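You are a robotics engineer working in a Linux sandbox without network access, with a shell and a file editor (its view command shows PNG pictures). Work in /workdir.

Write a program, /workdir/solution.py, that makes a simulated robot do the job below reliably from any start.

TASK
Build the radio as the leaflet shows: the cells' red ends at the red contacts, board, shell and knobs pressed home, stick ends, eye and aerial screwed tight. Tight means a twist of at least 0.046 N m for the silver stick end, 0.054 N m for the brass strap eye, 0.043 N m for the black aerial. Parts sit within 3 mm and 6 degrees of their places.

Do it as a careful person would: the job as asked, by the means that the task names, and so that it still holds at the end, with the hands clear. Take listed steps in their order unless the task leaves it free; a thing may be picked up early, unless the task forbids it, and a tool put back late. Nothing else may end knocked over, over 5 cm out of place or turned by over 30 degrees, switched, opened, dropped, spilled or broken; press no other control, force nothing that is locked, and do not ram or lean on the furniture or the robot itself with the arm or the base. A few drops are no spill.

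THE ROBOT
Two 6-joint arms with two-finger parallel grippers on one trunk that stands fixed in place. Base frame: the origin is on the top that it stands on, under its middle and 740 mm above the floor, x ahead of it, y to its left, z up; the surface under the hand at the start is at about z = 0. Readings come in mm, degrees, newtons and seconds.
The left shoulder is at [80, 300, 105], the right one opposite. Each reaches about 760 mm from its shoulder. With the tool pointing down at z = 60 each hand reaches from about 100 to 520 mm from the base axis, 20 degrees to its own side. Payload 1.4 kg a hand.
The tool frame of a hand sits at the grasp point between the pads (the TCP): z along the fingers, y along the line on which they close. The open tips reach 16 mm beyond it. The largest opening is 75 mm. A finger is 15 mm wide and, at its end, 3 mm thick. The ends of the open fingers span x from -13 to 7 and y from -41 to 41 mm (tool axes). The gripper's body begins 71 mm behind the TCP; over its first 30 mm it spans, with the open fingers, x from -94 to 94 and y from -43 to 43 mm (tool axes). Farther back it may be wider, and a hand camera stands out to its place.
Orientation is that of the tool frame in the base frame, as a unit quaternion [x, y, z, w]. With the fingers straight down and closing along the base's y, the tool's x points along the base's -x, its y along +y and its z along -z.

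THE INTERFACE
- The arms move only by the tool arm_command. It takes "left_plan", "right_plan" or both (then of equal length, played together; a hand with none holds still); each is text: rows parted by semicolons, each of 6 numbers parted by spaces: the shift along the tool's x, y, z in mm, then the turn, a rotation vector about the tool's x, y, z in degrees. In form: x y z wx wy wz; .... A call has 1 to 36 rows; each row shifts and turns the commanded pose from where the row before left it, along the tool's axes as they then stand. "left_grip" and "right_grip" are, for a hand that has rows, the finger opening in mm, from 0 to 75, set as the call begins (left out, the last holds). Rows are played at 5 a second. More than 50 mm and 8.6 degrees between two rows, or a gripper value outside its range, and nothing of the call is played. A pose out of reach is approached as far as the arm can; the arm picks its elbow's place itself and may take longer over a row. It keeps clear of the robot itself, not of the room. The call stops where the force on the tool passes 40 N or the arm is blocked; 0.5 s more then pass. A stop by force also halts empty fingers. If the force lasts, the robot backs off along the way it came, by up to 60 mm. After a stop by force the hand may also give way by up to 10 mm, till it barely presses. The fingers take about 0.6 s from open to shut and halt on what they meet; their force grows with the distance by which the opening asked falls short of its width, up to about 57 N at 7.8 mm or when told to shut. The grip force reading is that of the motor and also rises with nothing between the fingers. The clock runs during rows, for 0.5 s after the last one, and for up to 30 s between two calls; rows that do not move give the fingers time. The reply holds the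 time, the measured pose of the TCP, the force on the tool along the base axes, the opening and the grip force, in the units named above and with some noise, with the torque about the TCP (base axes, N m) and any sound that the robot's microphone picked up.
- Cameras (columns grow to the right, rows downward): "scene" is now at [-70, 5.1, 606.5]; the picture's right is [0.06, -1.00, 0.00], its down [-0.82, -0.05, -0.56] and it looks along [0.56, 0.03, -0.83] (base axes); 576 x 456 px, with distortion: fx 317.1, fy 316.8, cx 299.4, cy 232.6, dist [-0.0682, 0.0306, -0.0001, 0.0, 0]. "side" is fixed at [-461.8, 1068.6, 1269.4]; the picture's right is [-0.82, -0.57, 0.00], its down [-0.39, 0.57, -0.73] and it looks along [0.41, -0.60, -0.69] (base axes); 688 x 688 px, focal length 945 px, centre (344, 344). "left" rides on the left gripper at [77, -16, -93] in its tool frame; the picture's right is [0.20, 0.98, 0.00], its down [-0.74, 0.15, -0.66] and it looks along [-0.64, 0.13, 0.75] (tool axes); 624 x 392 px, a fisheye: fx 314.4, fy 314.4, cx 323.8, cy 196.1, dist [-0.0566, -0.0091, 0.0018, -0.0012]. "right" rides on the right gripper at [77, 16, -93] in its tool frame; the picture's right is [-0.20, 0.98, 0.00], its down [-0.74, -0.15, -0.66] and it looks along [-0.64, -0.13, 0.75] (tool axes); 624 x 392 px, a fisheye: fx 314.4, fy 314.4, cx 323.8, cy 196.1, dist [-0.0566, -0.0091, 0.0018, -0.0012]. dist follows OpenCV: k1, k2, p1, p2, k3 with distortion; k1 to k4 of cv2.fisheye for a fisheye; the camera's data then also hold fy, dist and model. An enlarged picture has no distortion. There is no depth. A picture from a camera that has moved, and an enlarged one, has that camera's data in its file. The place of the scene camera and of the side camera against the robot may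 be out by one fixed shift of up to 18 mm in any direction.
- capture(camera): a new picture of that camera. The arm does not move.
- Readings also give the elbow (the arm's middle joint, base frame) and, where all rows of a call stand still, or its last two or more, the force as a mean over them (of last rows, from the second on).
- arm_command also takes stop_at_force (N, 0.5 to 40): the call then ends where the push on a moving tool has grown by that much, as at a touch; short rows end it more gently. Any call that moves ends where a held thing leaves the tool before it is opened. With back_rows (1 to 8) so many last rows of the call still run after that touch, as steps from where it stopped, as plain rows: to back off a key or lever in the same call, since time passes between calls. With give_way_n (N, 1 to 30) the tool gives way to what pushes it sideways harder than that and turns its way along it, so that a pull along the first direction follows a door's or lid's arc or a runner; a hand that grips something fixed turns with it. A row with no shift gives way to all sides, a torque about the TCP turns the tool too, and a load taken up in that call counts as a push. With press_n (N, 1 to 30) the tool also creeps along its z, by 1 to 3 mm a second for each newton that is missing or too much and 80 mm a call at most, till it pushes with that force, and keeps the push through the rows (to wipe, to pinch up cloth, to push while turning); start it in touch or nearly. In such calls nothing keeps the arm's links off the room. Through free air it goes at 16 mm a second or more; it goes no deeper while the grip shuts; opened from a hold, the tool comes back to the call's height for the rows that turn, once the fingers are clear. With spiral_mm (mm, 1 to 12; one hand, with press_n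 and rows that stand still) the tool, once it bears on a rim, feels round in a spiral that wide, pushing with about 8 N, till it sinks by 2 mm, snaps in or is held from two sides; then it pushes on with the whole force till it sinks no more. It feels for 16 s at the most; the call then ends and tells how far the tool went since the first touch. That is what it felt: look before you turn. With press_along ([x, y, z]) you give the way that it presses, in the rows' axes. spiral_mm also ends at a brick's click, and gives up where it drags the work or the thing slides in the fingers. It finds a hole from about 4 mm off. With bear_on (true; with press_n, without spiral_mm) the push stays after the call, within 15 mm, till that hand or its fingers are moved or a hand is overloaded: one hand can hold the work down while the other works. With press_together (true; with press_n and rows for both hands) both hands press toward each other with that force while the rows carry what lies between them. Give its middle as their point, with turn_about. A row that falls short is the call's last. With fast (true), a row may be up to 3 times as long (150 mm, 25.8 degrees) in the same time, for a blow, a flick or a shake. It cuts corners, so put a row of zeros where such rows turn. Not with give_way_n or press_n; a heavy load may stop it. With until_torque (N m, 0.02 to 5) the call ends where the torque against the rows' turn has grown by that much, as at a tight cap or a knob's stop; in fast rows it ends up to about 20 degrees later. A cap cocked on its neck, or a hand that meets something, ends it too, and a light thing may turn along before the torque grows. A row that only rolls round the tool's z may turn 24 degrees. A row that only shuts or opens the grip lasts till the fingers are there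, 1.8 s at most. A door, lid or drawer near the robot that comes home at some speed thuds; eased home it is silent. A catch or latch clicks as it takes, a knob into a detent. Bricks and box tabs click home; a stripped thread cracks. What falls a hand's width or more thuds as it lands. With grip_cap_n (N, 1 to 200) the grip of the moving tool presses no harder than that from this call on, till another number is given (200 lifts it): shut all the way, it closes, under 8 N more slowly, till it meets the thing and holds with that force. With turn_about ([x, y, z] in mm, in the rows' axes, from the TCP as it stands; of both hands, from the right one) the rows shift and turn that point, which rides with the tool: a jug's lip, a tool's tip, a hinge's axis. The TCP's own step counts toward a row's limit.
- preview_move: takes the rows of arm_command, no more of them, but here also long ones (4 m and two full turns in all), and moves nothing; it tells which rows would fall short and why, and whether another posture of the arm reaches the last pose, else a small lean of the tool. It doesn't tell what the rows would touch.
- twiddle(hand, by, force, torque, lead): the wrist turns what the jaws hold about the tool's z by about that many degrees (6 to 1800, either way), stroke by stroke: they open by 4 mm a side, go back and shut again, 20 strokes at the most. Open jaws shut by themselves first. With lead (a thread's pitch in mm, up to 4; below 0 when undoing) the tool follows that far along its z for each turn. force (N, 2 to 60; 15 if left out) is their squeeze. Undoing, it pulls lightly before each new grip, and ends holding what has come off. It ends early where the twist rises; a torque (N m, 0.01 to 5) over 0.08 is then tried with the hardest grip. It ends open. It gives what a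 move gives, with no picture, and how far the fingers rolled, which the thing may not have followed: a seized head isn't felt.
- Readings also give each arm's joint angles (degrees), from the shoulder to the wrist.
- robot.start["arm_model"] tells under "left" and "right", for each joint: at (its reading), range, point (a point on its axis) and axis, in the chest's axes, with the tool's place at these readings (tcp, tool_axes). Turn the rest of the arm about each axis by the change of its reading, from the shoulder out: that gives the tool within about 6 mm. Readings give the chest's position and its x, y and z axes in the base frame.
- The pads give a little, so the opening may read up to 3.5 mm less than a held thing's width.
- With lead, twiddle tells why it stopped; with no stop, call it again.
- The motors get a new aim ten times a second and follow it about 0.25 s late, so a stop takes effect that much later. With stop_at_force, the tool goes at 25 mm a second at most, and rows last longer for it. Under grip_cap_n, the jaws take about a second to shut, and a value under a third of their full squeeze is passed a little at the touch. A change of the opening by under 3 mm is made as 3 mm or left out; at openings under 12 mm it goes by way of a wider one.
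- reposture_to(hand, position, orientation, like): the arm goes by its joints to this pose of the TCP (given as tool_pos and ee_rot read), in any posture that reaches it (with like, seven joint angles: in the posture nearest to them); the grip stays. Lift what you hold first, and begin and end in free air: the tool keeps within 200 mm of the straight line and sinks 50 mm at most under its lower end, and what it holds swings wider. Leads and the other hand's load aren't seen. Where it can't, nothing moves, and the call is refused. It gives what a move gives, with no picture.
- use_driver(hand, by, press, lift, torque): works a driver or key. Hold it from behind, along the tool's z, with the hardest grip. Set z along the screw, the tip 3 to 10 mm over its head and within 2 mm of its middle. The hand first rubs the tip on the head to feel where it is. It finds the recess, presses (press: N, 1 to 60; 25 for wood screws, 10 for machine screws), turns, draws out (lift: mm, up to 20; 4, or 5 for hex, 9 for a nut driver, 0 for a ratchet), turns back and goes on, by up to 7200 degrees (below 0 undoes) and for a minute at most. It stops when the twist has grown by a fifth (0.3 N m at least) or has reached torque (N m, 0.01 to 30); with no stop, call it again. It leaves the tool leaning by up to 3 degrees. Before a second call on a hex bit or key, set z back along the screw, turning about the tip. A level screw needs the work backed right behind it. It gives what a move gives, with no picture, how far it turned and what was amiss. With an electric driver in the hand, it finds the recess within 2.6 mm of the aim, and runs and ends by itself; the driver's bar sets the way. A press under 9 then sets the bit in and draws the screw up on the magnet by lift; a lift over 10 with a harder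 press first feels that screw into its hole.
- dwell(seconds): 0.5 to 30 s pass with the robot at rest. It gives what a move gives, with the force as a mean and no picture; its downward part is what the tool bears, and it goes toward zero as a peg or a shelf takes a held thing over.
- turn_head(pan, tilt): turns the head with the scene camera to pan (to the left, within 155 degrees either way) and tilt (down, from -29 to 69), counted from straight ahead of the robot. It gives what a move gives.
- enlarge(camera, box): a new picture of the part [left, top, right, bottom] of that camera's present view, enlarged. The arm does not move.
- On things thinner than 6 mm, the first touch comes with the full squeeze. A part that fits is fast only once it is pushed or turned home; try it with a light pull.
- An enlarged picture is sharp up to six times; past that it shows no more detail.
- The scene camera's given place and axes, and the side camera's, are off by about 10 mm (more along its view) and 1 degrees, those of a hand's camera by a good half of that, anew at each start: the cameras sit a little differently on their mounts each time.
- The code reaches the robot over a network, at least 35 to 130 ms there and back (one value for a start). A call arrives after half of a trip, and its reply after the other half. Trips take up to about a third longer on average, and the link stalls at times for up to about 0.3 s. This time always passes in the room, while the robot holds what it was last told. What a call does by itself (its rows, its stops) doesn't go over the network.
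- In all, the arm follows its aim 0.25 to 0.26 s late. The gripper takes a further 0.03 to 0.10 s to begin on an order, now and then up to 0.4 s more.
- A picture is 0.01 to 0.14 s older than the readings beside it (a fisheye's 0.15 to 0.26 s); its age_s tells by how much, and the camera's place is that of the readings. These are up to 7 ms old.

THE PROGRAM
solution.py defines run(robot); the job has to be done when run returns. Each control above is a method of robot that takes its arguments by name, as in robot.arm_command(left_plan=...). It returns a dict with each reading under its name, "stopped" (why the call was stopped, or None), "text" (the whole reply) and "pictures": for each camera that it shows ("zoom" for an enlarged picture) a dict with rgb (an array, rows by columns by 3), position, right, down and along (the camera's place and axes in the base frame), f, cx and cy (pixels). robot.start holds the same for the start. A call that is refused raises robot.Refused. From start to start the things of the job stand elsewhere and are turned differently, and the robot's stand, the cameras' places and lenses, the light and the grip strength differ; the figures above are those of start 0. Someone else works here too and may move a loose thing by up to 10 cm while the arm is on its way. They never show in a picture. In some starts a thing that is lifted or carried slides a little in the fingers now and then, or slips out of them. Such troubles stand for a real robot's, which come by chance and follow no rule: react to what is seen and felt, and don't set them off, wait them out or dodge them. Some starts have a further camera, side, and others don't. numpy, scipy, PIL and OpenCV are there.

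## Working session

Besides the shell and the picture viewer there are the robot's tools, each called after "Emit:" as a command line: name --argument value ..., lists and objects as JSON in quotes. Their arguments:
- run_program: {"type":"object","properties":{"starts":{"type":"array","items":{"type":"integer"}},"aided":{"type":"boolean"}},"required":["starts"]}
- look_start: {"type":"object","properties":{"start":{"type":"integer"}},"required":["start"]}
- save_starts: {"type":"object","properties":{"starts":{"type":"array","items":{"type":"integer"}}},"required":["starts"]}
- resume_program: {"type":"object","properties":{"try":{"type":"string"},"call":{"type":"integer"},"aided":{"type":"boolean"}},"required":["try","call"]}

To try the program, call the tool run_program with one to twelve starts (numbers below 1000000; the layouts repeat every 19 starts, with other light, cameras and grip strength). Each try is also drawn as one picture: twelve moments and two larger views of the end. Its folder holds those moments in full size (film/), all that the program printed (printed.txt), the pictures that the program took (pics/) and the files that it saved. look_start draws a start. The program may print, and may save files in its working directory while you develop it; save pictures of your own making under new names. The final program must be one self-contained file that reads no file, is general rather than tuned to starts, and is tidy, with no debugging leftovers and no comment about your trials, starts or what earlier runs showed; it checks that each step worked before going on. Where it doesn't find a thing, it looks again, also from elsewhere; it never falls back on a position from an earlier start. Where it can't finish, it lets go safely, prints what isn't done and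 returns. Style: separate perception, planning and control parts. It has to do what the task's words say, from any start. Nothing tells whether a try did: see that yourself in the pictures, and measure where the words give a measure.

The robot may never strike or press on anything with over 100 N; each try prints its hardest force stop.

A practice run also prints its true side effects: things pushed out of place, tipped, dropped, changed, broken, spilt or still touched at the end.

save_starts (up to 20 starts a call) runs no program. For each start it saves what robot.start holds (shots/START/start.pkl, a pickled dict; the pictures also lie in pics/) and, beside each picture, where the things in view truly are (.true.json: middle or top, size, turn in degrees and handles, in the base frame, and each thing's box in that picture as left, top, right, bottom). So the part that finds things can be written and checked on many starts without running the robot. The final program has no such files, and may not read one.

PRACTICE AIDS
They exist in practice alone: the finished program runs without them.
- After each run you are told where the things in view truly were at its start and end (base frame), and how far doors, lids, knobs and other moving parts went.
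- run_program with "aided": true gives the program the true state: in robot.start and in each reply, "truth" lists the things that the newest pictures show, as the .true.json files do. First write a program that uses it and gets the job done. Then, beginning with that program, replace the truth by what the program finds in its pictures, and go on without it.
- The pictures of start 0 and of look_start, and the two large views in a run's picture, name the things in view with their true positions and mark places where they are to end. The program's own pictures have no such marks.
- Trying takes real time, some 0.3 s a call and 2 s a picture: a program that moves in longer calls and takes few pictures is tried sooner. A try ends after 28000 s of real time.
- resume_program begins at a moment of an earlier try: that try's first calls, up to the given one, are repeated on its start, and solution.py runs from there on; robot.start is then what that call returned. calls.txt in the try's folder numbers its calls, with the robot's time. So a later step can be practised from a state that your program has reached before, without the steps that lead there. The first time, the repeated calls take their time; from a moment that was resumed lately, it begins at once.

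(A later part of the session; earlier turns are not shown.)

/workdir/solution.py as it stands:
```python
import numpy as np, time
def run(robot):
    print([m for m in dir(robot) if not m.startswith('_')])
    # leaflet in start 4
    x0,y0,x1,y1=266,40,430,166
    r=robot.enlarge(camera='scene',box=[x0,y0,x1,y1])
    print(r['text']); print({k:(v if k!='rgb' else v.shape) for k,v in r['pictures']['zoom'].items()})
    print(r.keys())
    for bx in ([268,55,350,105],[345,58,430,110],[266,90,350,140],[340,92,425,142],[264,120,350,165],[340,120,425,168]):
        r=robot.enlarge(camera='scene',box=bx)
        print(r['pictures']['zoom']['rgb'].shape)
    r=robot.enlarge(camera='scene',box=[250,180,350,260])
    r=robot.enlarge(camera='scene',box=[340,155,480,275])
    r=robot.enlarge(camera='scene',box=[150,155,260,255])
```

Emit:
run_program --starts '[4]' --aided true

```text
start 4: the program ran to its end; ended at 1 s after 10 calls; force stops 0; side effects: none; picture: runs/003_start4/film.png
truly, at the start (base frame, mm): yellow cell middle [154.0, -24.0, 9.0], turned -108.0 degrees; yellow cell middle [300.0, -110.0, 17.0], turned -90.0 degrees; black display middle [484.0, -222.0, 22.0], turned -62.0 degrees; purple radio module middle [307.0, -375.0, 30.0], turned -103.0 degrees; red gimbal middle [483.0, 0.0, 32.0], turned 103.0 degrees; orange switch middle [444.0, -377.0, 32.0], turned -159.0 degrees; blue gimbal middle [223.0, -358.0, 32.0], turned 156.0 degrees; orange switch middle [474.0, -311.0, 32.0], turned -30.0 degrees; green main board middle [310.0, -210.0, 15.0], turned -90.0 degrees; white front shell middle [322.0, 383.0, 21.0], turned 45.0 degrees; silver stick end middle [397.0, -245.0, 14.0], turned -160.0 degrees; black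 knob middle [250.0, 175.0, 16.0], turned -90.0 degrees; silver stick end middle [413.0, -323.0, 14.0], turned -104.0 degrees; black knob middle [302.0, 193.0, 16.0], turned 83.0 degrees; brass strap eye middle [436.0, 219.0, 16.0], turned -29.0 degrees; black aerial middle [455.0, -110.0, 48.0], turned -90.0 degrees
truly, at the end (base frame, mm): yellow cell middle [154.0, -24.0, 9.0], turned -108.0 degrees; yellow cell middle [300.0, -110.0, 17.0], turned -90.0 degrees; black display middle [484.0, -222.0, 22.0], turned -62.0 degrees; purple radio module middle [307.0, -375.0, 30.0], turned -103.0 degrees; red gimbal middle [483.0, 0.0, 32.0], turned 103.0 degrees; orange switch middle [444.0, -377.0, 32.0], turned -159.0 degrees; blue gimbal middle [223.0, -358.0, 32.0], turned 156.0 degrees; orange switch middle [474.0, -311.0, 32.0], turned -30.0 degrees; green main board middle [310.0, -210.0, 15.0], turned -90.0 degrees; white front shell middle [322.0, 383.0, 21.0], turned 45.0 degrees; silver stick end middle [397.0, -245.0, 14.0], turned -160.0 degrees; black knob middle [250.0, 175.0, 16.0], turned -90.0 degrees; silver stick end middle [413.0, -323.0, 14.0], turned -104.0 degrees; black knob middle [302.0, 193.0, 16.0], turned 83.0 degrees; brass strap eye middle [436.0, 219.0, 16.0], turned -29.0 degrees; black aerial middle [455.0, -110.0, 48.0], turned -90.0 degrees
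['Refused', 'start']
3.40 times; it has an f, cx and cy of its own
{'position': array([-73.7,   6.5, 602.9]), 'right': array([ 0.0745, -0.9972,  0.    ]), 'down': array([-0.8454, -0.0632, -0.5304]), 'along': array([ 0.529 ,  0.0395, -0.8477]), 'f': 925.4, 'cx': 116.5, 'cy': 679.8, 'age_s': 0.035, 'rgb': (454, 576, 3)}
dict_keys(['stopped', 'text', '3.40 times; it has an f, cx and cy of its own', 'truth', 'pictures'])
(454, 576, 3)
(454, 576, 3)
(454, 576, 3)
(454, 576, 3)
(454, 576, 3)
(454, 576, 3)
```

```bash
cd /workdir; ls -R runs/003_start4 | head -60; cat runs/003_start4/calls.txt; python3 -c "
import cv2, numpy as np,glob
fs=sorted(glob.glob('runs/003_start4/pics/*zoom.png'))
print(fs)
ims=[cv2.imread(f) for f in fs]
print([i.shape for i in ims])
cv2.imwrite('tmp/a.png',np.vstack([np.hstack(ims[1:3]),np.hstack(ims[3:5]),np.hstack(ims[5:7])]))
cv2.imwrite('tmp/b.png',np.hstack(ims[7:10]))
"
```

```text
runs/003_start4:
calls.txt
film
film.png
pics
printed.txt
solution.py

runs/003_start4/film:
00_0s.png
01_0s.png
02_0s.png
03_0s.png
04_0s.png
05_0s.png
06_1s.png
07_1s.png
08_1s.png
09_1s.png
10_1s.png
11_1s.png

runs/003_start4/pics:
000_left.json
000_left.png
000_right.json
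000_right.png
000_scene.json
000_scene.png
000_side.json
000_side.png
001_zoom.json
001_zoom.png
002_zoom.json
002_zoom.png
003_zoom.json
003_zoom.png
004_zoom.json
004_zoom.png
005_zoom.json
005_zoom.png
006_zoom.json
006_zoom.png
007_zoom.json
007_zoom.png
008_zoom.json
008_zoom.png
009_zoom.json
009_zoom.png
010_zoom.json
010_zoom.png
1 0.1 s enlarge
2 0.1 s enlarge
3 0.2 s enlarge
4 0.3 s enlarge
5 0.3 s enlarge
6 0.4 s enlarge
7 0.5 s enlarge
8 0.5 s enlarge
9 0.6 s enlarge
10 0.7 s enlarge
['runs/003_start4/pics/001_zoom.png', 'runs/003_start4/pics/002_zoom.png', 'runs/003_start4/pics/003_zoom.png', 'runs/003_start4/pics/004_zoom.png', 'runs/003_start4/pics/005_zoom.png', 'runs/003_start4/pics/006_zoom.png', 'runs/003_start4/pics/007_zoom.png', 'runs/003_start4/pics/008_zoom.png', 'runs/003_start4/pics/009_zoom.png', 'runs/003_start4/pics/010_zoom.png']
[(454, 576, 3), (454, 576, 3), (454, 576, 3), (454, 576, 3), (454, 576, 3), (454, 576, 3), (454, 576, 3), (454, 576, 3), (454, 576, 3), (454, 576, 3)]
```

View /workdir/tmp/a.png

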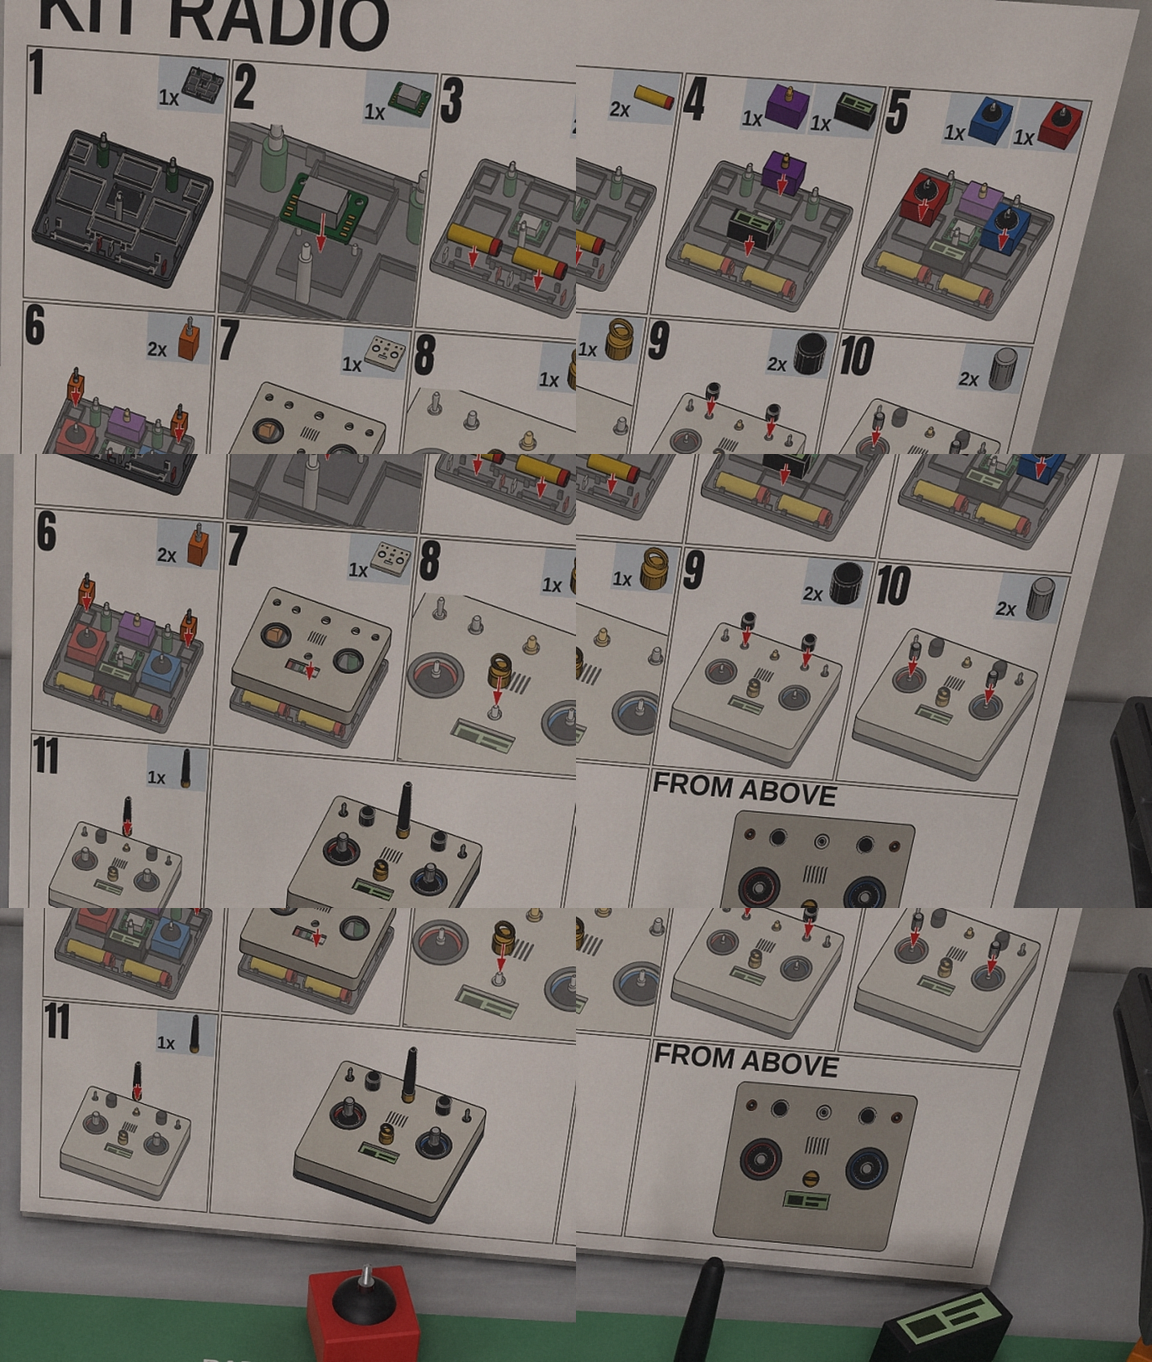

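View /workdir/tmp/b.png

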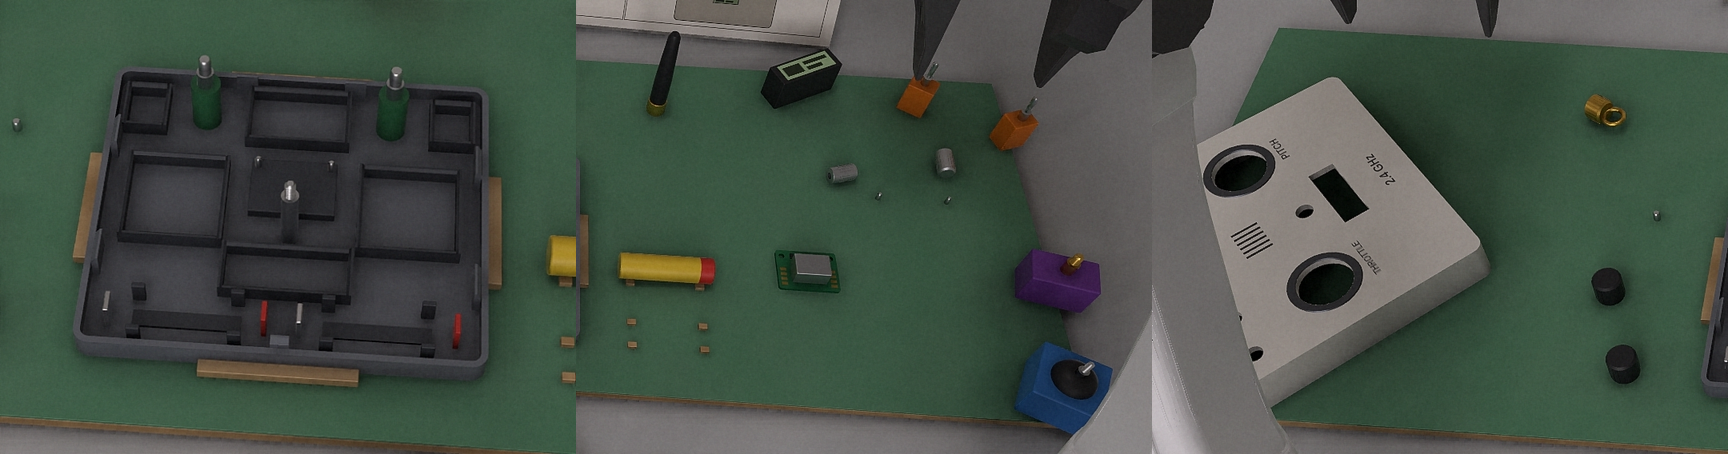

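View /workdir/runs/003_start4/film.png

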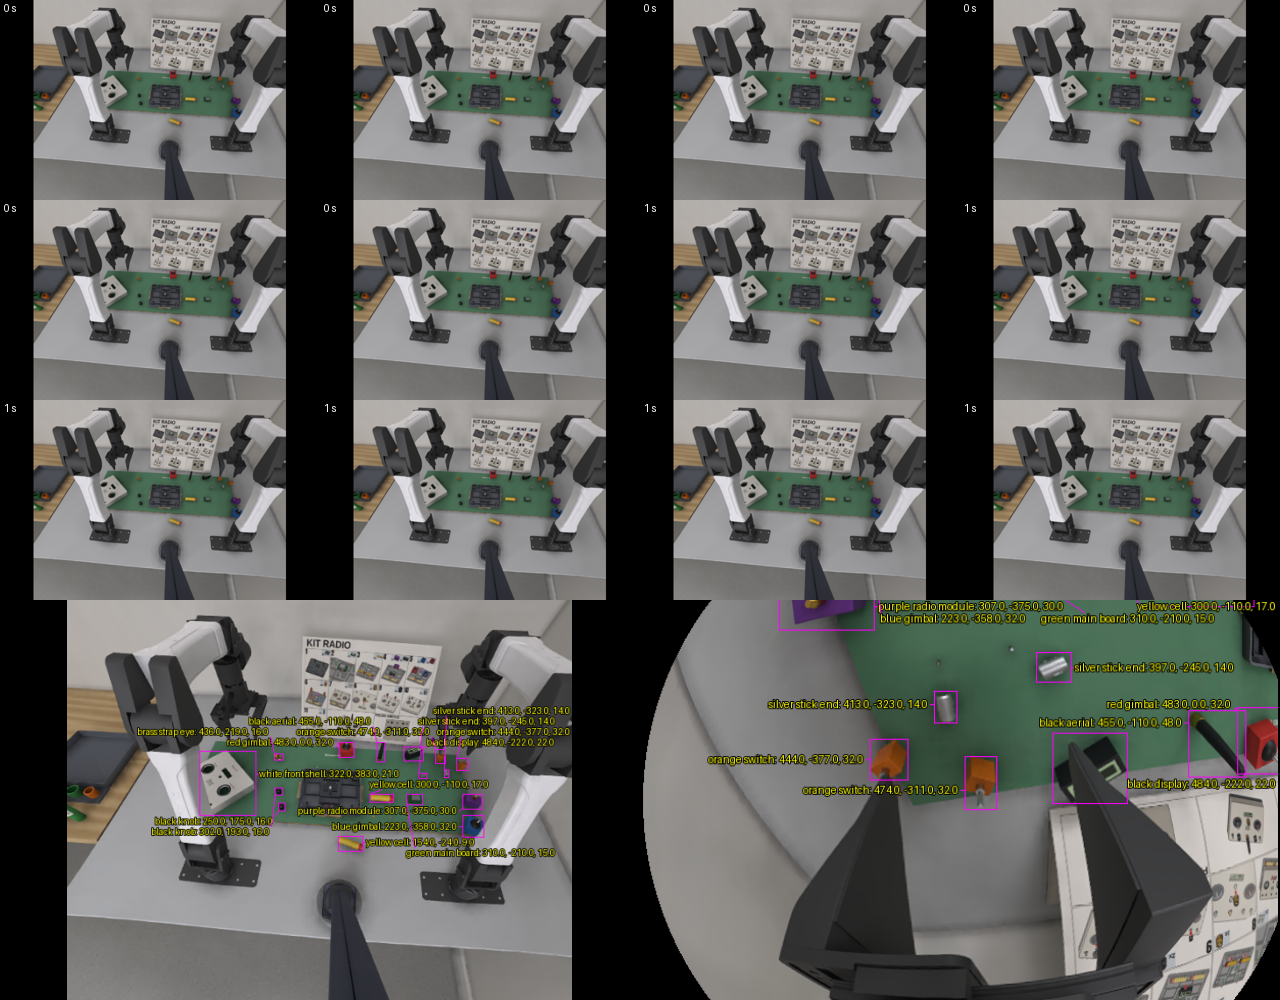

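```bash
cd /workdir; mkdir -p dev; cat > dev/exp_base.py <<'EOF'
import numpy as np, time, pickle, os
from scipy.spatial.transform import Rotation as Rot
def pose(p,R):
    T=np.eye(4); T[:3,:3]=R; T[:3,3]=p; return T
def read_pose(r,h): return pose(r[h+'_tool_pos'],Rot.from_quat(r[h+'_ee_rot']).as_matrix())
DOWN=np.diag([-1.,1,-1])
def Rz(a): return Rot.from_euler('z',a,degrees=True).as_matrix()
def Ry(a): return Rot.from_euler('y',a,degrees=True).as_matrix()
def Rx(a): return Rot.from_euler('x',a,degrees=True).as_matrix()
def rows_between(A,B,step=40,turn=8,n=None):
    d=B[:3,3]-A[:3,3]; rv=Rot.from_matrix(A[:3,:3].T@B[:3,:3]).as_rotvec(degrees=True)
    if n is None: n=max(1,int(np.ceil(np.linalg.norm(d)/step)),int(np.ceil(np.linalg.norm(rv)/turn)))
    R=A[:3,:3].copy(); dR=Rot.from_rotvec(rv/n,degrees=True).as_matrix(); out=[]
    for i in range(n):
        out.append(np.r_[R.T@d/n,rv/n]); R=R@dR
    return out
def txt(rows): return '; '.join(' '.join(f'{v:.3f}' for v in r) for r in rows)
def err(A,B):
    return np.round(B[:3,3]-A[:3,3],2), np.round(Rot.from_matrix(B[:3,:3]@A[:3,:3].T).as_rotvec(degrees=True),2)
class X:
    def __init__(s,robot):
        s.r=robot; s.last=robot.start; s.cmd={h:read_pose(robot.start,h) for h in('left','right')}; s.log=[]
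    def go(s,h,T,grip=None,step=40,hold=0,**kw):
        rows=rows_between(s.cmd[h],T,step)+[np.zeros(6)]*hold
        while rows:
            a={h+'_plan':txt(rows[:36])}; rows=rows[36:]
            if grip is not None: a[h+'_grip']=grip
            t=time.time(); r=s.r.arm_command(**a,**kw); dt=time.time()-t
        s.cmd[h]=T; s.last=r
        print(h,'go',np.round(T[:3,3]),'err',*err(T,read_pose(r,h)),'F',r[h+'_force'],'w',r[h+'_width'],'q',r[h+'_joint angles'],'t',r['t'],'real %.2f'%dt,r['stopped'] or '')
        return r
    def keep(s,tag,r,cam):
        p=dict(r['pictures'][cam]); s.log.append(dict(tag=tag,pic=p,read={k:v for k,v in s.last.items() if k not in('pictures',)}))
    def save(s,name='log.pkl'): pickle.dump(s.log,open(name,'wb'))
EOF
cat dev/exp_base.py > solution.py; cat >> solution.py <<'EOF'
def run(robot):
    x=X(robot); print(os.getcwd(), os.cpu_count())
    T=x.cmd['right'].copy()
    r=x.go('right',pose([330,-200,170],DOWN))
    print(r['text']); print(r.keys(), type(r['pictures']), list(r['pictures'].keys()))
    for i in range(3): r=x.go('right',pose([330,-200,170],DOWN))
    r=x.go('right',pose([330,-200,160],DOWN))
    r=x.go('right',pose([331,-200,160],DOWN))
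    r=x.go('right',pose([332,-200,160],DOWN))
    r=x.go('right',pose([334,-200,160],DOWN))
    r=x.go('right',pose([334,-199,160],DOWN))
    r=x.go('right',pose([334,-198,160],DOWN))
    r=x.go('right',pose([334,-196,160],DOWN))
    r=x.go('right',pose([334,-196,162],DOWN))
    r=x.go('right',pose([334,-196,164],DOWN))
    r=x.go('right',pose([334,-196,166],DOWN))
    t=time.time(); r=robot.dwell(seconds=2); print(r['text'],time.time()-t)
    r=x.go('right',pose([330,20,130],Rz(0)@DOWN))
    t=time.time(); r=robot.capture(camera='right'); print(r['text'],time.time()-t, r.keys())
    t=time.time(); a=r['pictures']['right']['rgb']; print(a.shape,time.time()-t)
    for bx in ([150,0,470,200],[200,50,400,175],[0,0,624,392],[280,100,340,140]):
        t=time.time(); r=robot.enlarge(camera='right',box=bx); print(r['text'],time.time()-t, {k:(v if k!='rgb' else v.shape) for k,v in r['pictures']['zoom'].items()})
    t=time.time(); r=robot.preview_move(right_plan='0 0 -300 0 0 0; 0 0 0 0 0 170'); print(r['text'],time.time()-t)
    r=x.go('right',pose([330,20,130],Rz(60)@DOWN),grip=20)
    t=time.time(); r=robot.turn_head(pan=10,tilt=60); print(r['text'],time.time()-t, list(r['pictures']))
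EOF
```

```text
(no output)
```

Emit:
run_program --starts '[4]'

```text
start 4: the program ran to its end; ended at 18 s after 24 calls; force stops 0; side effects: none; picture: runs/004_start4/film.png
truly, at the start (base frame, mm): yellow cell middle [154.0, -24.0, 9.0], turned -108.0 degrees; yellow cell middle [300.0, -110.0, 17.0], turned -90.0 degrees; black display middle [484.0, -222.0, 22.0], turned -62.0 degrees; purple radio module middle [307.0, -375.0, 30.0], turned -103.0 degrees; red gimbal middle [483.0, 0.0, 32.0], turned 103.0 degrees; orange switch middle [444.0, -377.0, 32.0], turned -159.0 degrees; blue gimbal middle [223.0, -358.0, 32.0], turned 156.0 degrees; orange switch middle [474.0, -311.0, 32.0], turned -30.0 degrees; green main board middle [310.0, -210.0, 15.0], turned -90.0 degrees; white front shell middle [322.0, 383.0, 21.0], turned 45.0 degrees; silver stick end middle [397.0, -245.0, 14.0], turned -160.0 degrees; black knob middle [250.0, 175.0, 16.0], turned -90.0 degrees; silver stick end middle [413.0, -323.0, 14.0], turned -104.0 degrees; black knob middle [302.0, 193.0, 16.0], turned 83.0 degrees; brass strap eye middle [436.0, 219.0, 16.0], turned -29.0 degrees; black aerial middle [455.0, -110.0, 48.0], turned -90.0 degrees
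truly, at the end (base frame, mm): yellow cell middle [154.0, -24.0, 9.0], turned -108.0 degrees; yellow cell middle [300.0, -110.0, 17.0], turned -90.0 degrees; black display middle [484.0, -222.0, 22.0], turned -62.0 degrees; purple radio module middle [307.0, -375.0, 30.0], turned -103.0 degrees; red gimbal middle [483.0, 0.0, 32.0], turned 103.0 degrees; orange switch middle [444.0, -377.0, 32.0], turned -159.0 degrees; blue gimbal middle [223.0, -358.0, 32.0], turned 156.0 degrees; orange switch middle [474.0, -311.0, 32.0], turned -30.0 degrees; green main board middle [310.0, -210.0, 15.0], turned -90.0 degrees; white front shell middle [322.0, 383.0, 21.0], turned 45.0 degrees; silver stick end middle [397.0, -245.0, 14.0], turned -160.0 degrees; black knob middle [250.0, 175.0, 16.0], turned -90.0 degrees; silver stick end middle [413.0, -323.0, 14.0], turned -104.0 degrees; black knob middle [302.0, 193.0, 16.0], turned 83.0 degrees; brass strap eye middle [436.0, 219.0, 16.0], turned -29.0 degrees; black aerial middle [455.0, -110.0, 48.0], turned -90.0 degrees
3.2, 0.0, 58.9, 87.2, 89.7, 40.3] t 15.4 real 1.21 
taken 1.4685273170471191 dict_keys(['stopped', 'text', 'taken', 'pictures'])
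(392, 624, 3) 3.0994415283203125e-06
1.39 times; it has an f, cx and cy of its own 1.3096809387207031 {'position': array([250.4, -14.8, 230.2]), 'right': array([0.1961, 0.9804, 0.0147]), 'down': array([ 0.7359, -0.1571,  0.6586]), 'along': array([ 0.6481, -0.1183, -0.7524]), 'f': 438.1, 'cx': 348.2, 'cy': 505.3, 'age_s': 0.232, 'rgb': (624, 624, 3)}
2.69 times; it has an f, cx and cy of its own 1.1776504516601562 {'position': array([250.4, -14.8, 230.2]), 'right': array([0.1961, 0.9804, 0.0148]), 'down': array([ 0.7358, -0.1572,  0.6586]), 'along': array([ 0.6481, -0.1182, -0.7523]), 'f': 845.5, 'cx': 393.0, 'cy': 572.3, 'age_s': 0.236, 'rgb': (624, 624, 3)}
0.46 times; it has an f, cx and cy of its own 1.4725573062896729 {'position': array([250.4, -14.8, 230.2]), 'right': array([0.1961, 0.9804, 0.0149]), 'down': array([ 0.7358, -0.1572,  0.6586]), 'along': array([ 0.6482, -0.1182, -0.7523]), 'f': 145.5, 'cx': 311.8, 'cy': 311.8, 'age_s': 0.229, 'rgb': (624, 624, 3)}
7.40 times; it has an f, cx and cy of its own 1.1730875968933105 {'position': array([250.4, -14.8, 230.2]), 'right': array([0.1961, 0.9804, 0.0149]), 'down': array([ 0.7358, -0.1572,  0.6587]), 'along': array([ 0.6482, -0.1181, -0.7523]), 'f': 2327.8, 'cx': 418.9, 'cy': 894.7, 'age_s': 0.243, 'rgb': (624, 624, 3)}
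right hand would fall short: row 1, 2 (row 1: joint 4 at its end (1 is at the shoulder); short by 299.0 mm and 0.0 degrees; no clear posture reaches the last pose from here) 0.37050485610961914
right go [330.  20. 130.] err [ -1.5 -50.7   4.3] [  0.8   -0.21 -41.36] F [3.2, 3.2, 1.5] w 20.1 q [42.3, 34.8, 0.0, 56.8, 87.7, 89.8, 23.7] t 17.0 real 0.79 
t: 18.1
left_tool_pos: [398.6, 297.4, 135.0]
left_ee_rot: [-0.003, 1.0, -0.003, 0.002]
left_force: [0.3, 0.1, 0.4]
left_torque: [-0.02, -0.02, 0.03]
left_width: 75.0
left_gripper_force: 0.0
left_joint angles: [0.2, 25.0, 0.0, 71.7, 83.1, 89.7, 0.5]
left_elbow: [190.9, 299.0, 344.0]
right_tool_pos: [328.3, -30.7, 134.1]
right_ee_rot: [-0.162, 0.987, 0.005, 0.004]
right_force: [1.0, 1.3, 1.6]
right_torque: [0.01, 0.02, -0.01]
right_width: 20.1
right_gripper_force: 0.0
right_joint angles: [42.3, 34.8, 0.0, 56.9, 87.7, 89.8, 23.7]
right_elbow: [186.0, -184.8, 322.0]
chest position: [-0.1, -0.0, 105.2]
chest axes: [[1.0, 0.0, 0.0], [0.0, 1.0, 0.0], [0.0, 0.0, 1.0]]
head pan, tilt: [9.9, 60.1] 0.7255103588104248 []
```

```bash
cd /workdir; d=$(ls -d runs/* | tail -1); cat $d/printed.txt; ls $d/pics
```

```text
/workdir/runs/004_start4 2
right go [ 330. -200.  170.] err [ 1.   0.3 -0.4] [0.23 0.11 0.23] F [-0.4, 0.7, -1.8] w 75.0 q [17.6, 14.0, 0.0, 78.7, 87.5, 89.8, 17.4] t 1.4 real 0.98 
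t: 1.4
left_tool_pos: [398.6, 297.4, 134.9]
left_ee_rot: [-0.003, 1.0, -0.003, 0.002]
left_force: [-0.4, 0.3, -0.5]
left_torque: [-0.02, 0.0, -0.01]
left_width: 75.0
left_gripper_force: 0.1
left_joint angles: [0.2, 25.0, 0.0, 71.7, 83.1, 89.7, 0.5]
left_elbow: [191.1, 299.0, 343.9]
right_tool_pos: [331.0, -199.7, 169.6]
right_ee_rot: [-0.002, 1.0, 0.002, -0.001]
right_force: [-0.4, 0.7, -1.8]
right_torque: [0.02, -0.01, 0.02]
right_width: 75.0
right_gripper_force: 0.1
right_joint angles: [17.6, 14.0, 0.0, 78.7, 87.5, 89.8, 17.4]
right_elbow: [139.8, -275.1, 361.0]
right joints allow a turn about the tool's z of: [100.0, -140.0]
chest position: [-0.1, -0.0, 105.2]
chest axes: [[1.0, 0.0, 0.0], [0.0, 1.0, 0.0], [0.0, 0.0, 1.0]]
head pan, tilt: [4.3, 58.0]
dict_keys(['stopped', 'text', 't', 'left_tool_pos', 'left_ee_rot', 'left_force', 'left_torque', 'left_width', 'left_gripper_force', 'left_joint angles', 'left_elbow', 'right_tool_pos', 'right_ee_rot', 'right_force', 'right_torque', 'right_width', 'right_gripper_force', 'right_joint angles', 'right_elbow', "right joints allow a turn about the tool's z of", 'chest position', 'chest axes', 'head pan, tilt', 'pictures']) <class 'dict'> []
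right go [ 330. -200.  170.] err [ 1.   0.5 -0.3] [0.23 0.11 0.23] F [-0.4, -0.1, -2.5] w 75.0 q [17.6, 13.9, 0.0, 78.7, 87.4, 89.8, 17.4] t 2.2 real 0.49 
right go [ 330. -200.  170.] err [ 1.   0.5 -0.3] [0.23 0.11 0.23] F [0.7, -0.1, -0.9] w 75.0 q [17.6, 13.9, 0.0, 78.6, 87.4, 89.8, 17.4] t 2.9 real 0.53 
right go [ 330. -200.  170.] err [ 1.1  0.5 -0.3] [0.23 0.11 0.23] F [0.6, -0.2, -1.6] w 75.0 q [17.6, 13.9, 0.0, 78.6, 87.4, 89.8, 17.4] t 3.7 real 0.47 
right go [ 330. -200.  160.] err [-0.3  0.2  0.4] [0.11 0.57 0.34] F [3.7, 0.8, 1.2] w 75.0 q [17.6, 13.5, 0.0, 81.5, 85.4, 89.8, 17.4] t 4.5 real 0.53 
right go [ 331. -200.  160.] err [-1.  -0.3  0.2] [0.11 0.57 0.23] F [-1.6, -1.2, -0.9] w 75.0 q [17.5, 13.5, 0.0, 81.5, 85.4, 89.8, 17.3] t 5.2 real 0.57 
right go [ 332. -200.  160.] err [-1.9  0.2  0.4] [0.11 0.46 0.23] F [-1.8, -0.9, -1.7] w 75.0 q [17.6, 13.5, 0.0, 81.4, 85.5, 89.8, 17.4] t 6.0 real 1.10 
right go [ 334. -200.  160.] err [-1.3  0.3  1.2] [0.11 0.23 0.11] F [-3.8, -0.2, -2.3] w 75.0 q [17.5, 13.9, 0.0, 80.7, 85.5, 89.8, 17.4] t 6.7 real 0.62 
right go [ 334. -199.  160.] err [-1.3  0.   0.8] [0.11 0.23 0.23] F [-2.8, -1.1, -1.0] w 75.0 q [17.6, 14.0, 0.0, 80.6, 85.5, 89.8, 17.4] t 7.5 real 0.66 
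right go [ 334. -198.  160.] err [-1.1 -0.2  1.2] [0.23 0.11 0.23] F [-2.3, -1.8, -0.9] w 75.0 q [17.8, 14.1, 0.0, 80.5, 85.5, 89.8, 17.6] t 8.2 real 0.61 
right go [ 334. -196.  160.] err [-0.8  0.3  0.9] [0.23 0.23 0.23] F [-2.7, -0.9, -1.5] w 75.0 q [18.1, 14.3, 0.0, 80.3, 85.5, 89.8, 18.0] t 9.0 real 0.64 
right go [ 334. -196.  162.] err [ 0.1  0.3 -0.2] [0.23 0.   0.11] F [-2.8, -0.8, -0.3] w 75.0 q [18.1, 14.4, 0.0, 79.9, 85.6, 89.8, 18.0] t 9.8 real 0.60 
right go [ 334. -196.  164.] err [ 0.5  0.4 -0.1] [ 0.23 -0.11  0.11] F [-2.4, -0.3, -2.0] w 75.0 q [18.0, 14.5, 0.0, 79.3, 86.1, 89.8, 18.0] t 10.5 real 0.56 
right go [ 334. -196.  166.] err [-0.1  0.  -0.3] [0.23 0.   0.11] F [-1.4, -0.3, -0.9] w 75.0 q [18.1, 14.5, 0.0, 78.9, 86.6, 89.8, 18.0] t 11.3 real 1.21 
t: 13.8
left_tool_pos: [398.6, 297.4, 135.0]
left_ee_rot: [-0.003, 1.0, -0.003, 0.002]
left_force: [-0.1, 0.9, -0.4]
left_mean force: [-0.17, -0.32, 0.0]
left_torque: [0.01, -0.01, 0.01]
left_width: 75.0
left_gripper_force: 0.0
left_joint angles: [0.2, 25.0, 0.0, 71.7, 83.1, 89.7, 0.5]
left_elbow: [191.1, 299.0, 343.9]
right_tool_pos: [334.0, -196.0, 165.8]
right_ee_rot: [-0.001, 1.0, 0.002, 0.001]
right_force: [-1.6, -1.0, -0.7]
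right_mean force: [-1.76, -0.62, -1.28]
right_torque: [0.05, -0.04, 0.02]
right_width: 75.0
right_gripper_force: 0.0
right_joint angles: [18.1, 14.5, 0.0, 78.8, 86.5, 89.8, 18.0]
right_elbow: [142.0, -273.1, 360.9]
chest position: [-0.1, -0.0, 105.2]
chest axes: [[1.0, 0.0, 0.0], [0.0, 1.0, 0.0], [0.0, 0.0, 1.0]]
head pan, tilt: [4.3, 58.0] 1.4603416919708252
right go [330.  20. 130.] err [ -0.5 -48.9   6.7] [ 0.69 -0.34  0.46] F [-3.8, -3.7, -1.9] w 75.0 q [40.8, 33.2, 0.0, 58.9, 87.2, 89.7, 40.3] t 15.4 real 1.21 
taken 1.4685273170471191 dict_keys(['stopped', 'text', 'taken', 'pictures'])
(392, 624, 3) 3.0994415283203125e-06
1.39 times; it has an f, cx and cy of its own 1.3096809387207031 {'position': array([250.4, -14.8, 230.2]), 'right': array([0.1961, 0.9804, 0.0147]), 'down': array([ 0.7359, -0.1571,  0.6586]), 'along': array([ 0.6481, -0.1183, -0.7524]), 'f': 438.1, 'cx': 348.2, 'cy': 505.3, 'age_s': 0.232, 'rgb': (624, 624, 3)}
2.69 times; it has an f, cx and cy of its own 1.1776504516601562 {'position': array([250.4, -14.8, 230.2]), 'right': array([0.1961, 0.9804, 0.0148]), 'down': array([ 0.7358, -0.1572,  0.6586]), 'along': array([ 0.6481, -0.1182, -0.7523]), 'f': 845.5, 'cx': 393.0, 'cy': 572.3, 'age_s': 0.236, 'rgb': (624, 624, 3)}
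0.46 times; it has an f, cx and cy of its own 1.4725573062896729 {'position': array([250.4, -14.8, 230.2]), 'right': array([0.1961, 0.9804, 0.0149]), 'down': array([ 0.7358, -0.1572,  0.6586]), 'along': array([ 0.6482, -0.1182, -0.7523]), 'f': 145.5, 'cx': 311.8, 'cy': 311.8, 'age_s': 0.229, 'rgb': (624, 624, 3)}
7.40 times; it has an f, cx and cy of its own 1.1730875968933105 {'position': array([250.4, -14.8, 230.2]), 'right': array([0.1961, 0.9804, 0.0149]), 'down': array([ 0.7358, -0.1572,  0.6587]), 'along': array([ 0.6482, -0.1181, -0.7523]), 'f': 2327.8, 'cx': 418.9, 'cy': 894.7, 'age_s': 0.243, 'rgb': (624, 624, 3)}
right hand would fall short: row 1, 2 (row 1: joint 4 at its end (1 is at the shoulder); short by 299.0 mm and 0.0 degrees; no clear posture reaches the last pose from here) 0.37050485610961914
right go [330.  20. 130.] err [ -1.5 -50.7   4.3] [  0.8   -0.21 -41.36] F [3.2, 3.2, 1.5] w 20.1 q [42.3, 34.8, 0.0, 56.8, 87.7, 89.8, 23.7] t 17.0 real 0.79 
t: 18.1
left_tool_pos: [398.6, 297.4, 135.0]
left_ee_rot: [-0.003, 1.0, -0.003, 0.002]
left_force: [0.3, 0.1, 0.4]
left_torque: [-0.02, -0.02, 0.03]
left_width: 75.0
left_gripper_force: 0.0
left_joint angles: [0.2, 25.0, 0.0, 71.7, 83.1, 89.7, 0.5]
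left_elbow: [190.9, 299.0, 344.0]
right_tool_pos: [328.3, -30.7, 134.1]
right_ee_rot: [-0.162, 0.987, 0.005, 0.004]
right_force: [1.0, 1.3, 1.6]
right_torque: [0.01, 0.02, -0.01]
right_width: 20.1
right_gripper_force: 0.0
right_joint angles: [42.3, 34.8, 0.0, 56.9, 87.7, 89.8, 23.7]
right_elbow: [186.0, -184.8, 322.0]
chest position: [-0.1, -0.0, 105.2]
chest axes: [[1.0, 0.0, 0.0], [0.0, 1.0, 0.0], [0.0, 0.0, 1.0]]
head pan, tilt: [9.9, 60.1] 0.7255103588104248 []
000_left.json
000_left.png
000_right.json
000_right.png
000_scene.json
000_scene.png
000_side.json
000_side.png
019_right.json
019_right.png
020_zoom.json
020_zoom.png
021_zoom.json
021_zoom.png
023_zoom.json
023_zoom.png
024_zoom.json
024_zoom.png
```

```bash
cd /workdir; cat > dev/kin.py <<'EOF'
import numpy as np
from scipy.spatial.transform import Rotation as Rot
def pose(p,R=None):
    T=np.eye(4); T[:3,3]=p
    if R is not None: T[:3,:3]=R
    return T
def read_pose(r,h): return pose(r[h+'_tool_pos'],Rot.from_quat(r[h+'_ee_rot']).as_matrix())
DOWN=np.diag([-1.,1,-1])
def Rz(a):
    c,s=np.cos(np.radians(a)),np.sin(np.radians(a)); return np.array([[c,-s,0],[s,c,0],[0,0,1.]])
def Ry(a):
    c,s=np.cos(np.radians(a)),np.sin(np.radians(a)); return np.array([[c,0,s],[0,1.,0],[-s,0,c]])
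def Rx(a):
    c,s=np.cos(np.radians(a)),np.sin(np.radians(a)); return np.array([[1.,0,0],[0,c,-s],[0,s,c]])
def inv(T): return pose(-T[:3,:3].T@T[:3,3],T[:3,:3].T)
class Kin:
    def __init__(s,h):
        s.sg=1 if h=='right' else -1
        s.base=np.array([60.,-300.*s.sg,0]); s.sh=np.array([20.,0,105]); s.l1=264.; s.l2=252.24; s.bend=13.76; s.l3=74.; s.tcp=np.array([-44.,0,-166.3])
        s.lim=np.array([[-148,173],[-88,118],[2,175],[-88,88],[2,178],[-118,118.]])
    def fk(s,q,all=False):
        R=Rz(s.sg*q[0]); p=s.base+R@s.sh; pts=[p]
        p=p+R@Ry(q[1])@[0,0,s.l1]; pts.append(p)
        p=p+R@Ry(q[1]+q[2]-s.bend)@[0,0,s.l2]; pts.append(p)
        R=R@Ry(q[1]+q[2]+q[3]-180); p=p+R@[0,0,-s.l3]; pts.append(p)
        R=R@Rx(-s.sg*(q[4]-90))@Rz(-s.sg*q[5]); T=pose(p+R@s.tcp,R@DOWN)
        return (T,pts) if all else T
    def ik(s,T):
        R=T[:3,:3]@DOWN; W=T[:3,3]-R@s.tcp-s.base
        psi=np.degrees(np.arctan2(W[1],W[0])); M=Rz(-psi)@R
        a=np.degrees(np.arcsin(np.clip(-M[1,2],-1,1))); ph=np.degrees(np.arctan2(M[0,2],M[2,2])); ro=np.degrees(np.arctan2(M[1,0],M[1,1]))
        P=Rz(-psi)@W+Ry(ph)@[0,0,s.l3]-s.sh; d=np.hypot(P[0],P[2])
        c=(d*d-s.l1**2-s.l2**2)/(2*s.l1*s.l2)
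        if abs(c)>1: return None
        e=np.arccos(c); q2=np.degrees(np.arctan2(P[0],P[2])-np.arctan2(s.l2*np.sin(e),s.l1+s.l2*np.cos(e))); q4=np.degrees(e)+s.bend
        return np.array([s.sg*psi,q2,q4,ph+180-q2-q4,90-s.sg*a,-s.sg*ro])
    def margin(s,q): return -99 if q is None else min((q-s.lim[:,0]).min(),(s.lim[:,1]-q).min())
def q6(r,h): return np.delete(np.array(r[h+'_joint angles']),2)
EOF
python3 -c "
import sys; sys.path.insert(0,'dev')
from kin import *
import pickle
for st in (0,4,7,11):
  d=pickle.load(open(f'shots/{st}/start.pkl','rb'))
  for h in('left','right'):
    k=Kin(h); q=np.delete(d['arm_model'][h]['at'],2); T=k.fk(q); print(h,q,np.round(T[:3,3],1),d[h+'_tool_pos'],np.round(k.ik(read_pose(d,h)),2), d['chest position'], d['pictures'][h]['f'], 'side' in d['pictures'], np.round((inv(read_pose(d,h))@np.r_[d['pictures'][h]['position'],1])[:3],1))
k=Kin('right')
print(k.fk([42.3, 34.8, 56.9, 87.7, 89.8, 23.7]))
for yaw in (0,45,90,-60):
  print('yaw rel',yaw)
  for r in (120,160,200,250,300,350,400,450,500,530):
    zs=[z for z in range(0,260,2) if k.margin(k.ik(pose([60+r,-300,z],Rz(yaw)@DOWN)))>0.5]
    print(r,(zs[0],zs[-1]) if zs else None,end='; ')
  print()
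"
python3 - <<'EOF'
import pickle,numpy as np
for st in range(19):
    d=pickle.load(open(f'/workdir/shots/{st}/start.pkl','rb')); s=d['pictures']['scene']
    print(st,s['position'],s['f'],d['head pan, tilt'],d['left_tool_pos'],d['right_tool_pos'],[(d['pictures'][h]['f'],d['pictures'][h]['rgb'].shape[:2]) for h in ('left','right')], 'side' in d['pictures'])
EOF
```

```text
left [ 0.21 24.79 72.61 82.3  89.69  0.49] [398.6 297.5 132.1] [398.6, 297.4, 132.0] [ 0.2  24.73 72.71 82.21 89.66  0.55] [-0.0, 0.1, 104.9] 314.4 True [ 77.7 -15.4 -93.4]
right [ 0.19 24.88 72.79 82.33 89.7   0.42] [ 397.9 -297.7  131. ] [397.9, -297.6, 131.1] [ 0.18 24.89 72.75 82.36 89.66  0.41] [-0.0, 0.1, 104.9] 314.4 True [ 77.   15.9 -93.9]
left [ 0.21 24.98 71.72 83.1  89.71  0.51] [398.6 297.5 134.9] [398.6, 297.4, 134.9] [ 0.2  24.94 71.77 83.06 89.66  0.55] [-0.1, -0.0, 105.2] 314.4 True [ 76.9 -16.5 -93.1]
right [ 0.23 24.81 72.84 82.12 89.76  0.5 ] [ 398.5 -297.6  131. ] [398.6, -297.5, 131.0] [ 0.24 24.82 72.82 82.12 89.77  0.58] [-0.1, -0.0, 105.2] 314.4 True [ 78.5  15.8 -94.2]
left [ 0.24 24.59 76.47 78.44 89.69  0.5 ] [399.9 297.3 116.3] [399.7, 297.4, 116.3] [ 0.25 24.58 76.48 78.48 89.77  0.6 ] [0.0, -0.1, 105.0] 314.4 True [ 78.  -15.8 -92.9]
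right [ 0.23 24.89 72.61 82.59 89.78 -0.31] [ 397.5 -298.2  131.8] [397.5, -298.2, 131.9] [ 0.24 24.93 72.53 82.66 89.77 -0.34] [0.0, -0.1, 105.0] 314.4 True [ 76.8  16.5 -94. ]
left [ 0.26 25.07 71.03 83.83 89.76  0.53] [398.1 297.4 137.4] [398.0, 297.2, 137.5] [ 0.28 24.99 71.12 83.78 89.77  0.62] [-0.1, -0.1, 104.9] 314.4 True [ 77.5 -16.2 -93.1]
right [ 0.21 24.89 72.79 81.89 89.76  0.57] [ 399.7 -297.6  130.6] [399.5, -297.8, 130.6] [ 0.19 24.8  72.91 81.83 89.77  0.54] [-0.1, -0.1, 104.9] 314.4 True [ 77.5  16.7 -94. ]
[[-9.47740495e-01 -3.18996611e-01  5.39595788e-03  3.28448502e+02]
 [-3.18937219e-01  9.47726925e-01  9.62939314e-03 -3.10344412e+01]
 [-8.18563836e-03  7.40519402e-03 -9.99939077e-01  1.33839401e+02]
 [ 0.00000000e+00  0.00000000e+00  0.00000000e+00  1.00000000e+00]]
yaw rel 0
120 (0, 156); 160 (0, 170); 200 (0, 176); 250 (0, 176); 300 (0, 166); 350 (0, 144); 400 (0, 110); 450 (0, 48); 500 None; 530 None; 
yaw rel 45
120 (0, 152); 160 (0, 166); 200 (0, 174); 250 (0, 176); 300 (0, 168); 350 (0, 150); 400 (0, 120); 450 (0, 66); 500 None; 530 None; 
yaw rel 90
120 (0, 138); 160 (0, 156); 200 (0, 170); 250 (0, 176); 300 (0, 174); 350 (0, 162); 400 (0, 140); 450 (0, 102); 500 (0, 34); 530 None; 
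yaw rel -60
120 (0, 148); 160 (0, 164); 200 (0, 174); 250 (0, 176); 300 (0, 170); 350 (0, 154); 400 (0, 126); 450 (0, 78); 500 None; 530 None; 
0 [-70.    5.1 606.5] 317.1 [3.3, 55.7] [398.6, 297.4, 132.0] [397.9, -297.6, 131.1] [(314.4, (392, 624)), (314.4, (392, 624))] True
1 [-66.1  25.2 614.5] 246.3 [15.0, 50.8] [397.2, 296.9, 136.9] [397.4, -297.7, 131.9] [(314.4, (392, 624)), (314.4, (392, 624))] True
2 [-79.8  27.  601.2] 231.3 [18.6, 59.1] [398.2, 297.1, 135.5] [399.8, -297.4, 130.7] [(314.4, (392, 624)), (314.4, (392, 624))] True
3 [-65.2  18.7 613.7] 254.9 [11.2, 51.2] [399.5, 297.3, 123.1] [397.1, -297.7, 130.0] [(314.4, (392, 624)), (314.4, (392, 624))] True
4 [-73.7   6.5 602.9] 272.5 [4.3, 58.0] [398.6, 297.4, 134.9] [398.6, -297.5, 131.0] [(314.4, (392, 624)), (314.4, (392, 624))] True
5 [-70.1  23.  609.4] 272.4 [14.4, 53.9] [398.5, 297.3, 129.3] [398.6, -297.3, 130.9] [(314.4, (392, 624)), (314.4, (392, 624))] True
6 [-67.6   1.1 609. ] 249.9 [0.7, 54.1] [399.3, 297.6, 115.1] [399.6, -297.4, 130.5] [(314.4, (392, 624)), (314.4, (392, 624))] True
7 [-62.9  19.1 616.8] 230.6 [11.1, 49.4] [399.7, 297.4, 116.3] [397.5, -298.2, 131.9] [(314.4, (392, 624)), (314.4, (392, 624))] True
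8 [-66.8  28.2 614.7] 291.0 [16.8, 50.7] [396.9, 297.0, 131.9] [399.3, -297.0, 131.1] [(314.4, (392, 624)), (314.4, (392, 624))] True
9 [-66.4  33.6 617.4] 232.5 [19.7, 49.1] [398.3, 297.2, 137.8] [398.6, -297.6, 131.1] [(314.4, (392, 624)), (314.4, (392, 624))] True
10 [-72.6   9.3 604.3] 258.5 [6.1, 57.1] [398.5, 297.5, 131.5] [399.5, -297.5, 130.8] [(314.4, (392, 624)), (314.4, (392, 624))] True
11 [-61.8  23.4 619.4] 284.1 [13.4, 47.9] [398.0, 297.2, 137.5] [399.5, -297.8, 130.6] [(314.4, (392, 624)), (314.4, (392, 624))] True
12 [-74.1  22.7 605.2] 255.8 [14.8, 56.5] [397.6, 297.6, 133.1] [398.8, -297.6, 131.1] [(314.4, (392, 624)), (314.4, (392, 624))] True
13 [-65.1  20.8 614.2] 323.1 [12.4, 50.9] [398.4, 297.4, 135.6] [398.3, -297.5, 131.2] [(314.4, (392, 624)), (314.4, (392, 624))] True
14 [-74.5  24.1 605.2] 279.8 [15.8, 56.5] [399.3, 297.6, 122.2] [397.5, -297.7, 129.8] [(314.4, (392, 624)), (314.4, (392, 624))] True
15 [-89.2  29.5 594.6] 290.7 [22.6, 63.8] [399.3, 297.2, 112.2] [399.9, -297.3, 131.1] [(314.4, (392, 624)), (314.4, (392, 624))] True
16 [-89.   22.4 592.8] 241.6 [17.5, 65.1] [398.6, 297.5, 135.4] [398.1, -297.4, 131.2] [(314.4, (392, 624)), (314.4, (392, 624))] True
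17 [-70.9  28.2 610.1] 263.2 [17.6, 53.4] [398.9, 296.9, 131.6] [398.1, -297.9, 131.4] [(314.4, (392, 624)), (314.4, (392, 624))] True
18 [-79.   11.7 598.7] 311.6 [8.3, 60.9] [398.9, 297.4, 132.1] [398.8, -297.6, 131.1] [(314.4, (392, 624)), (314.4, (392, 624))] True
```

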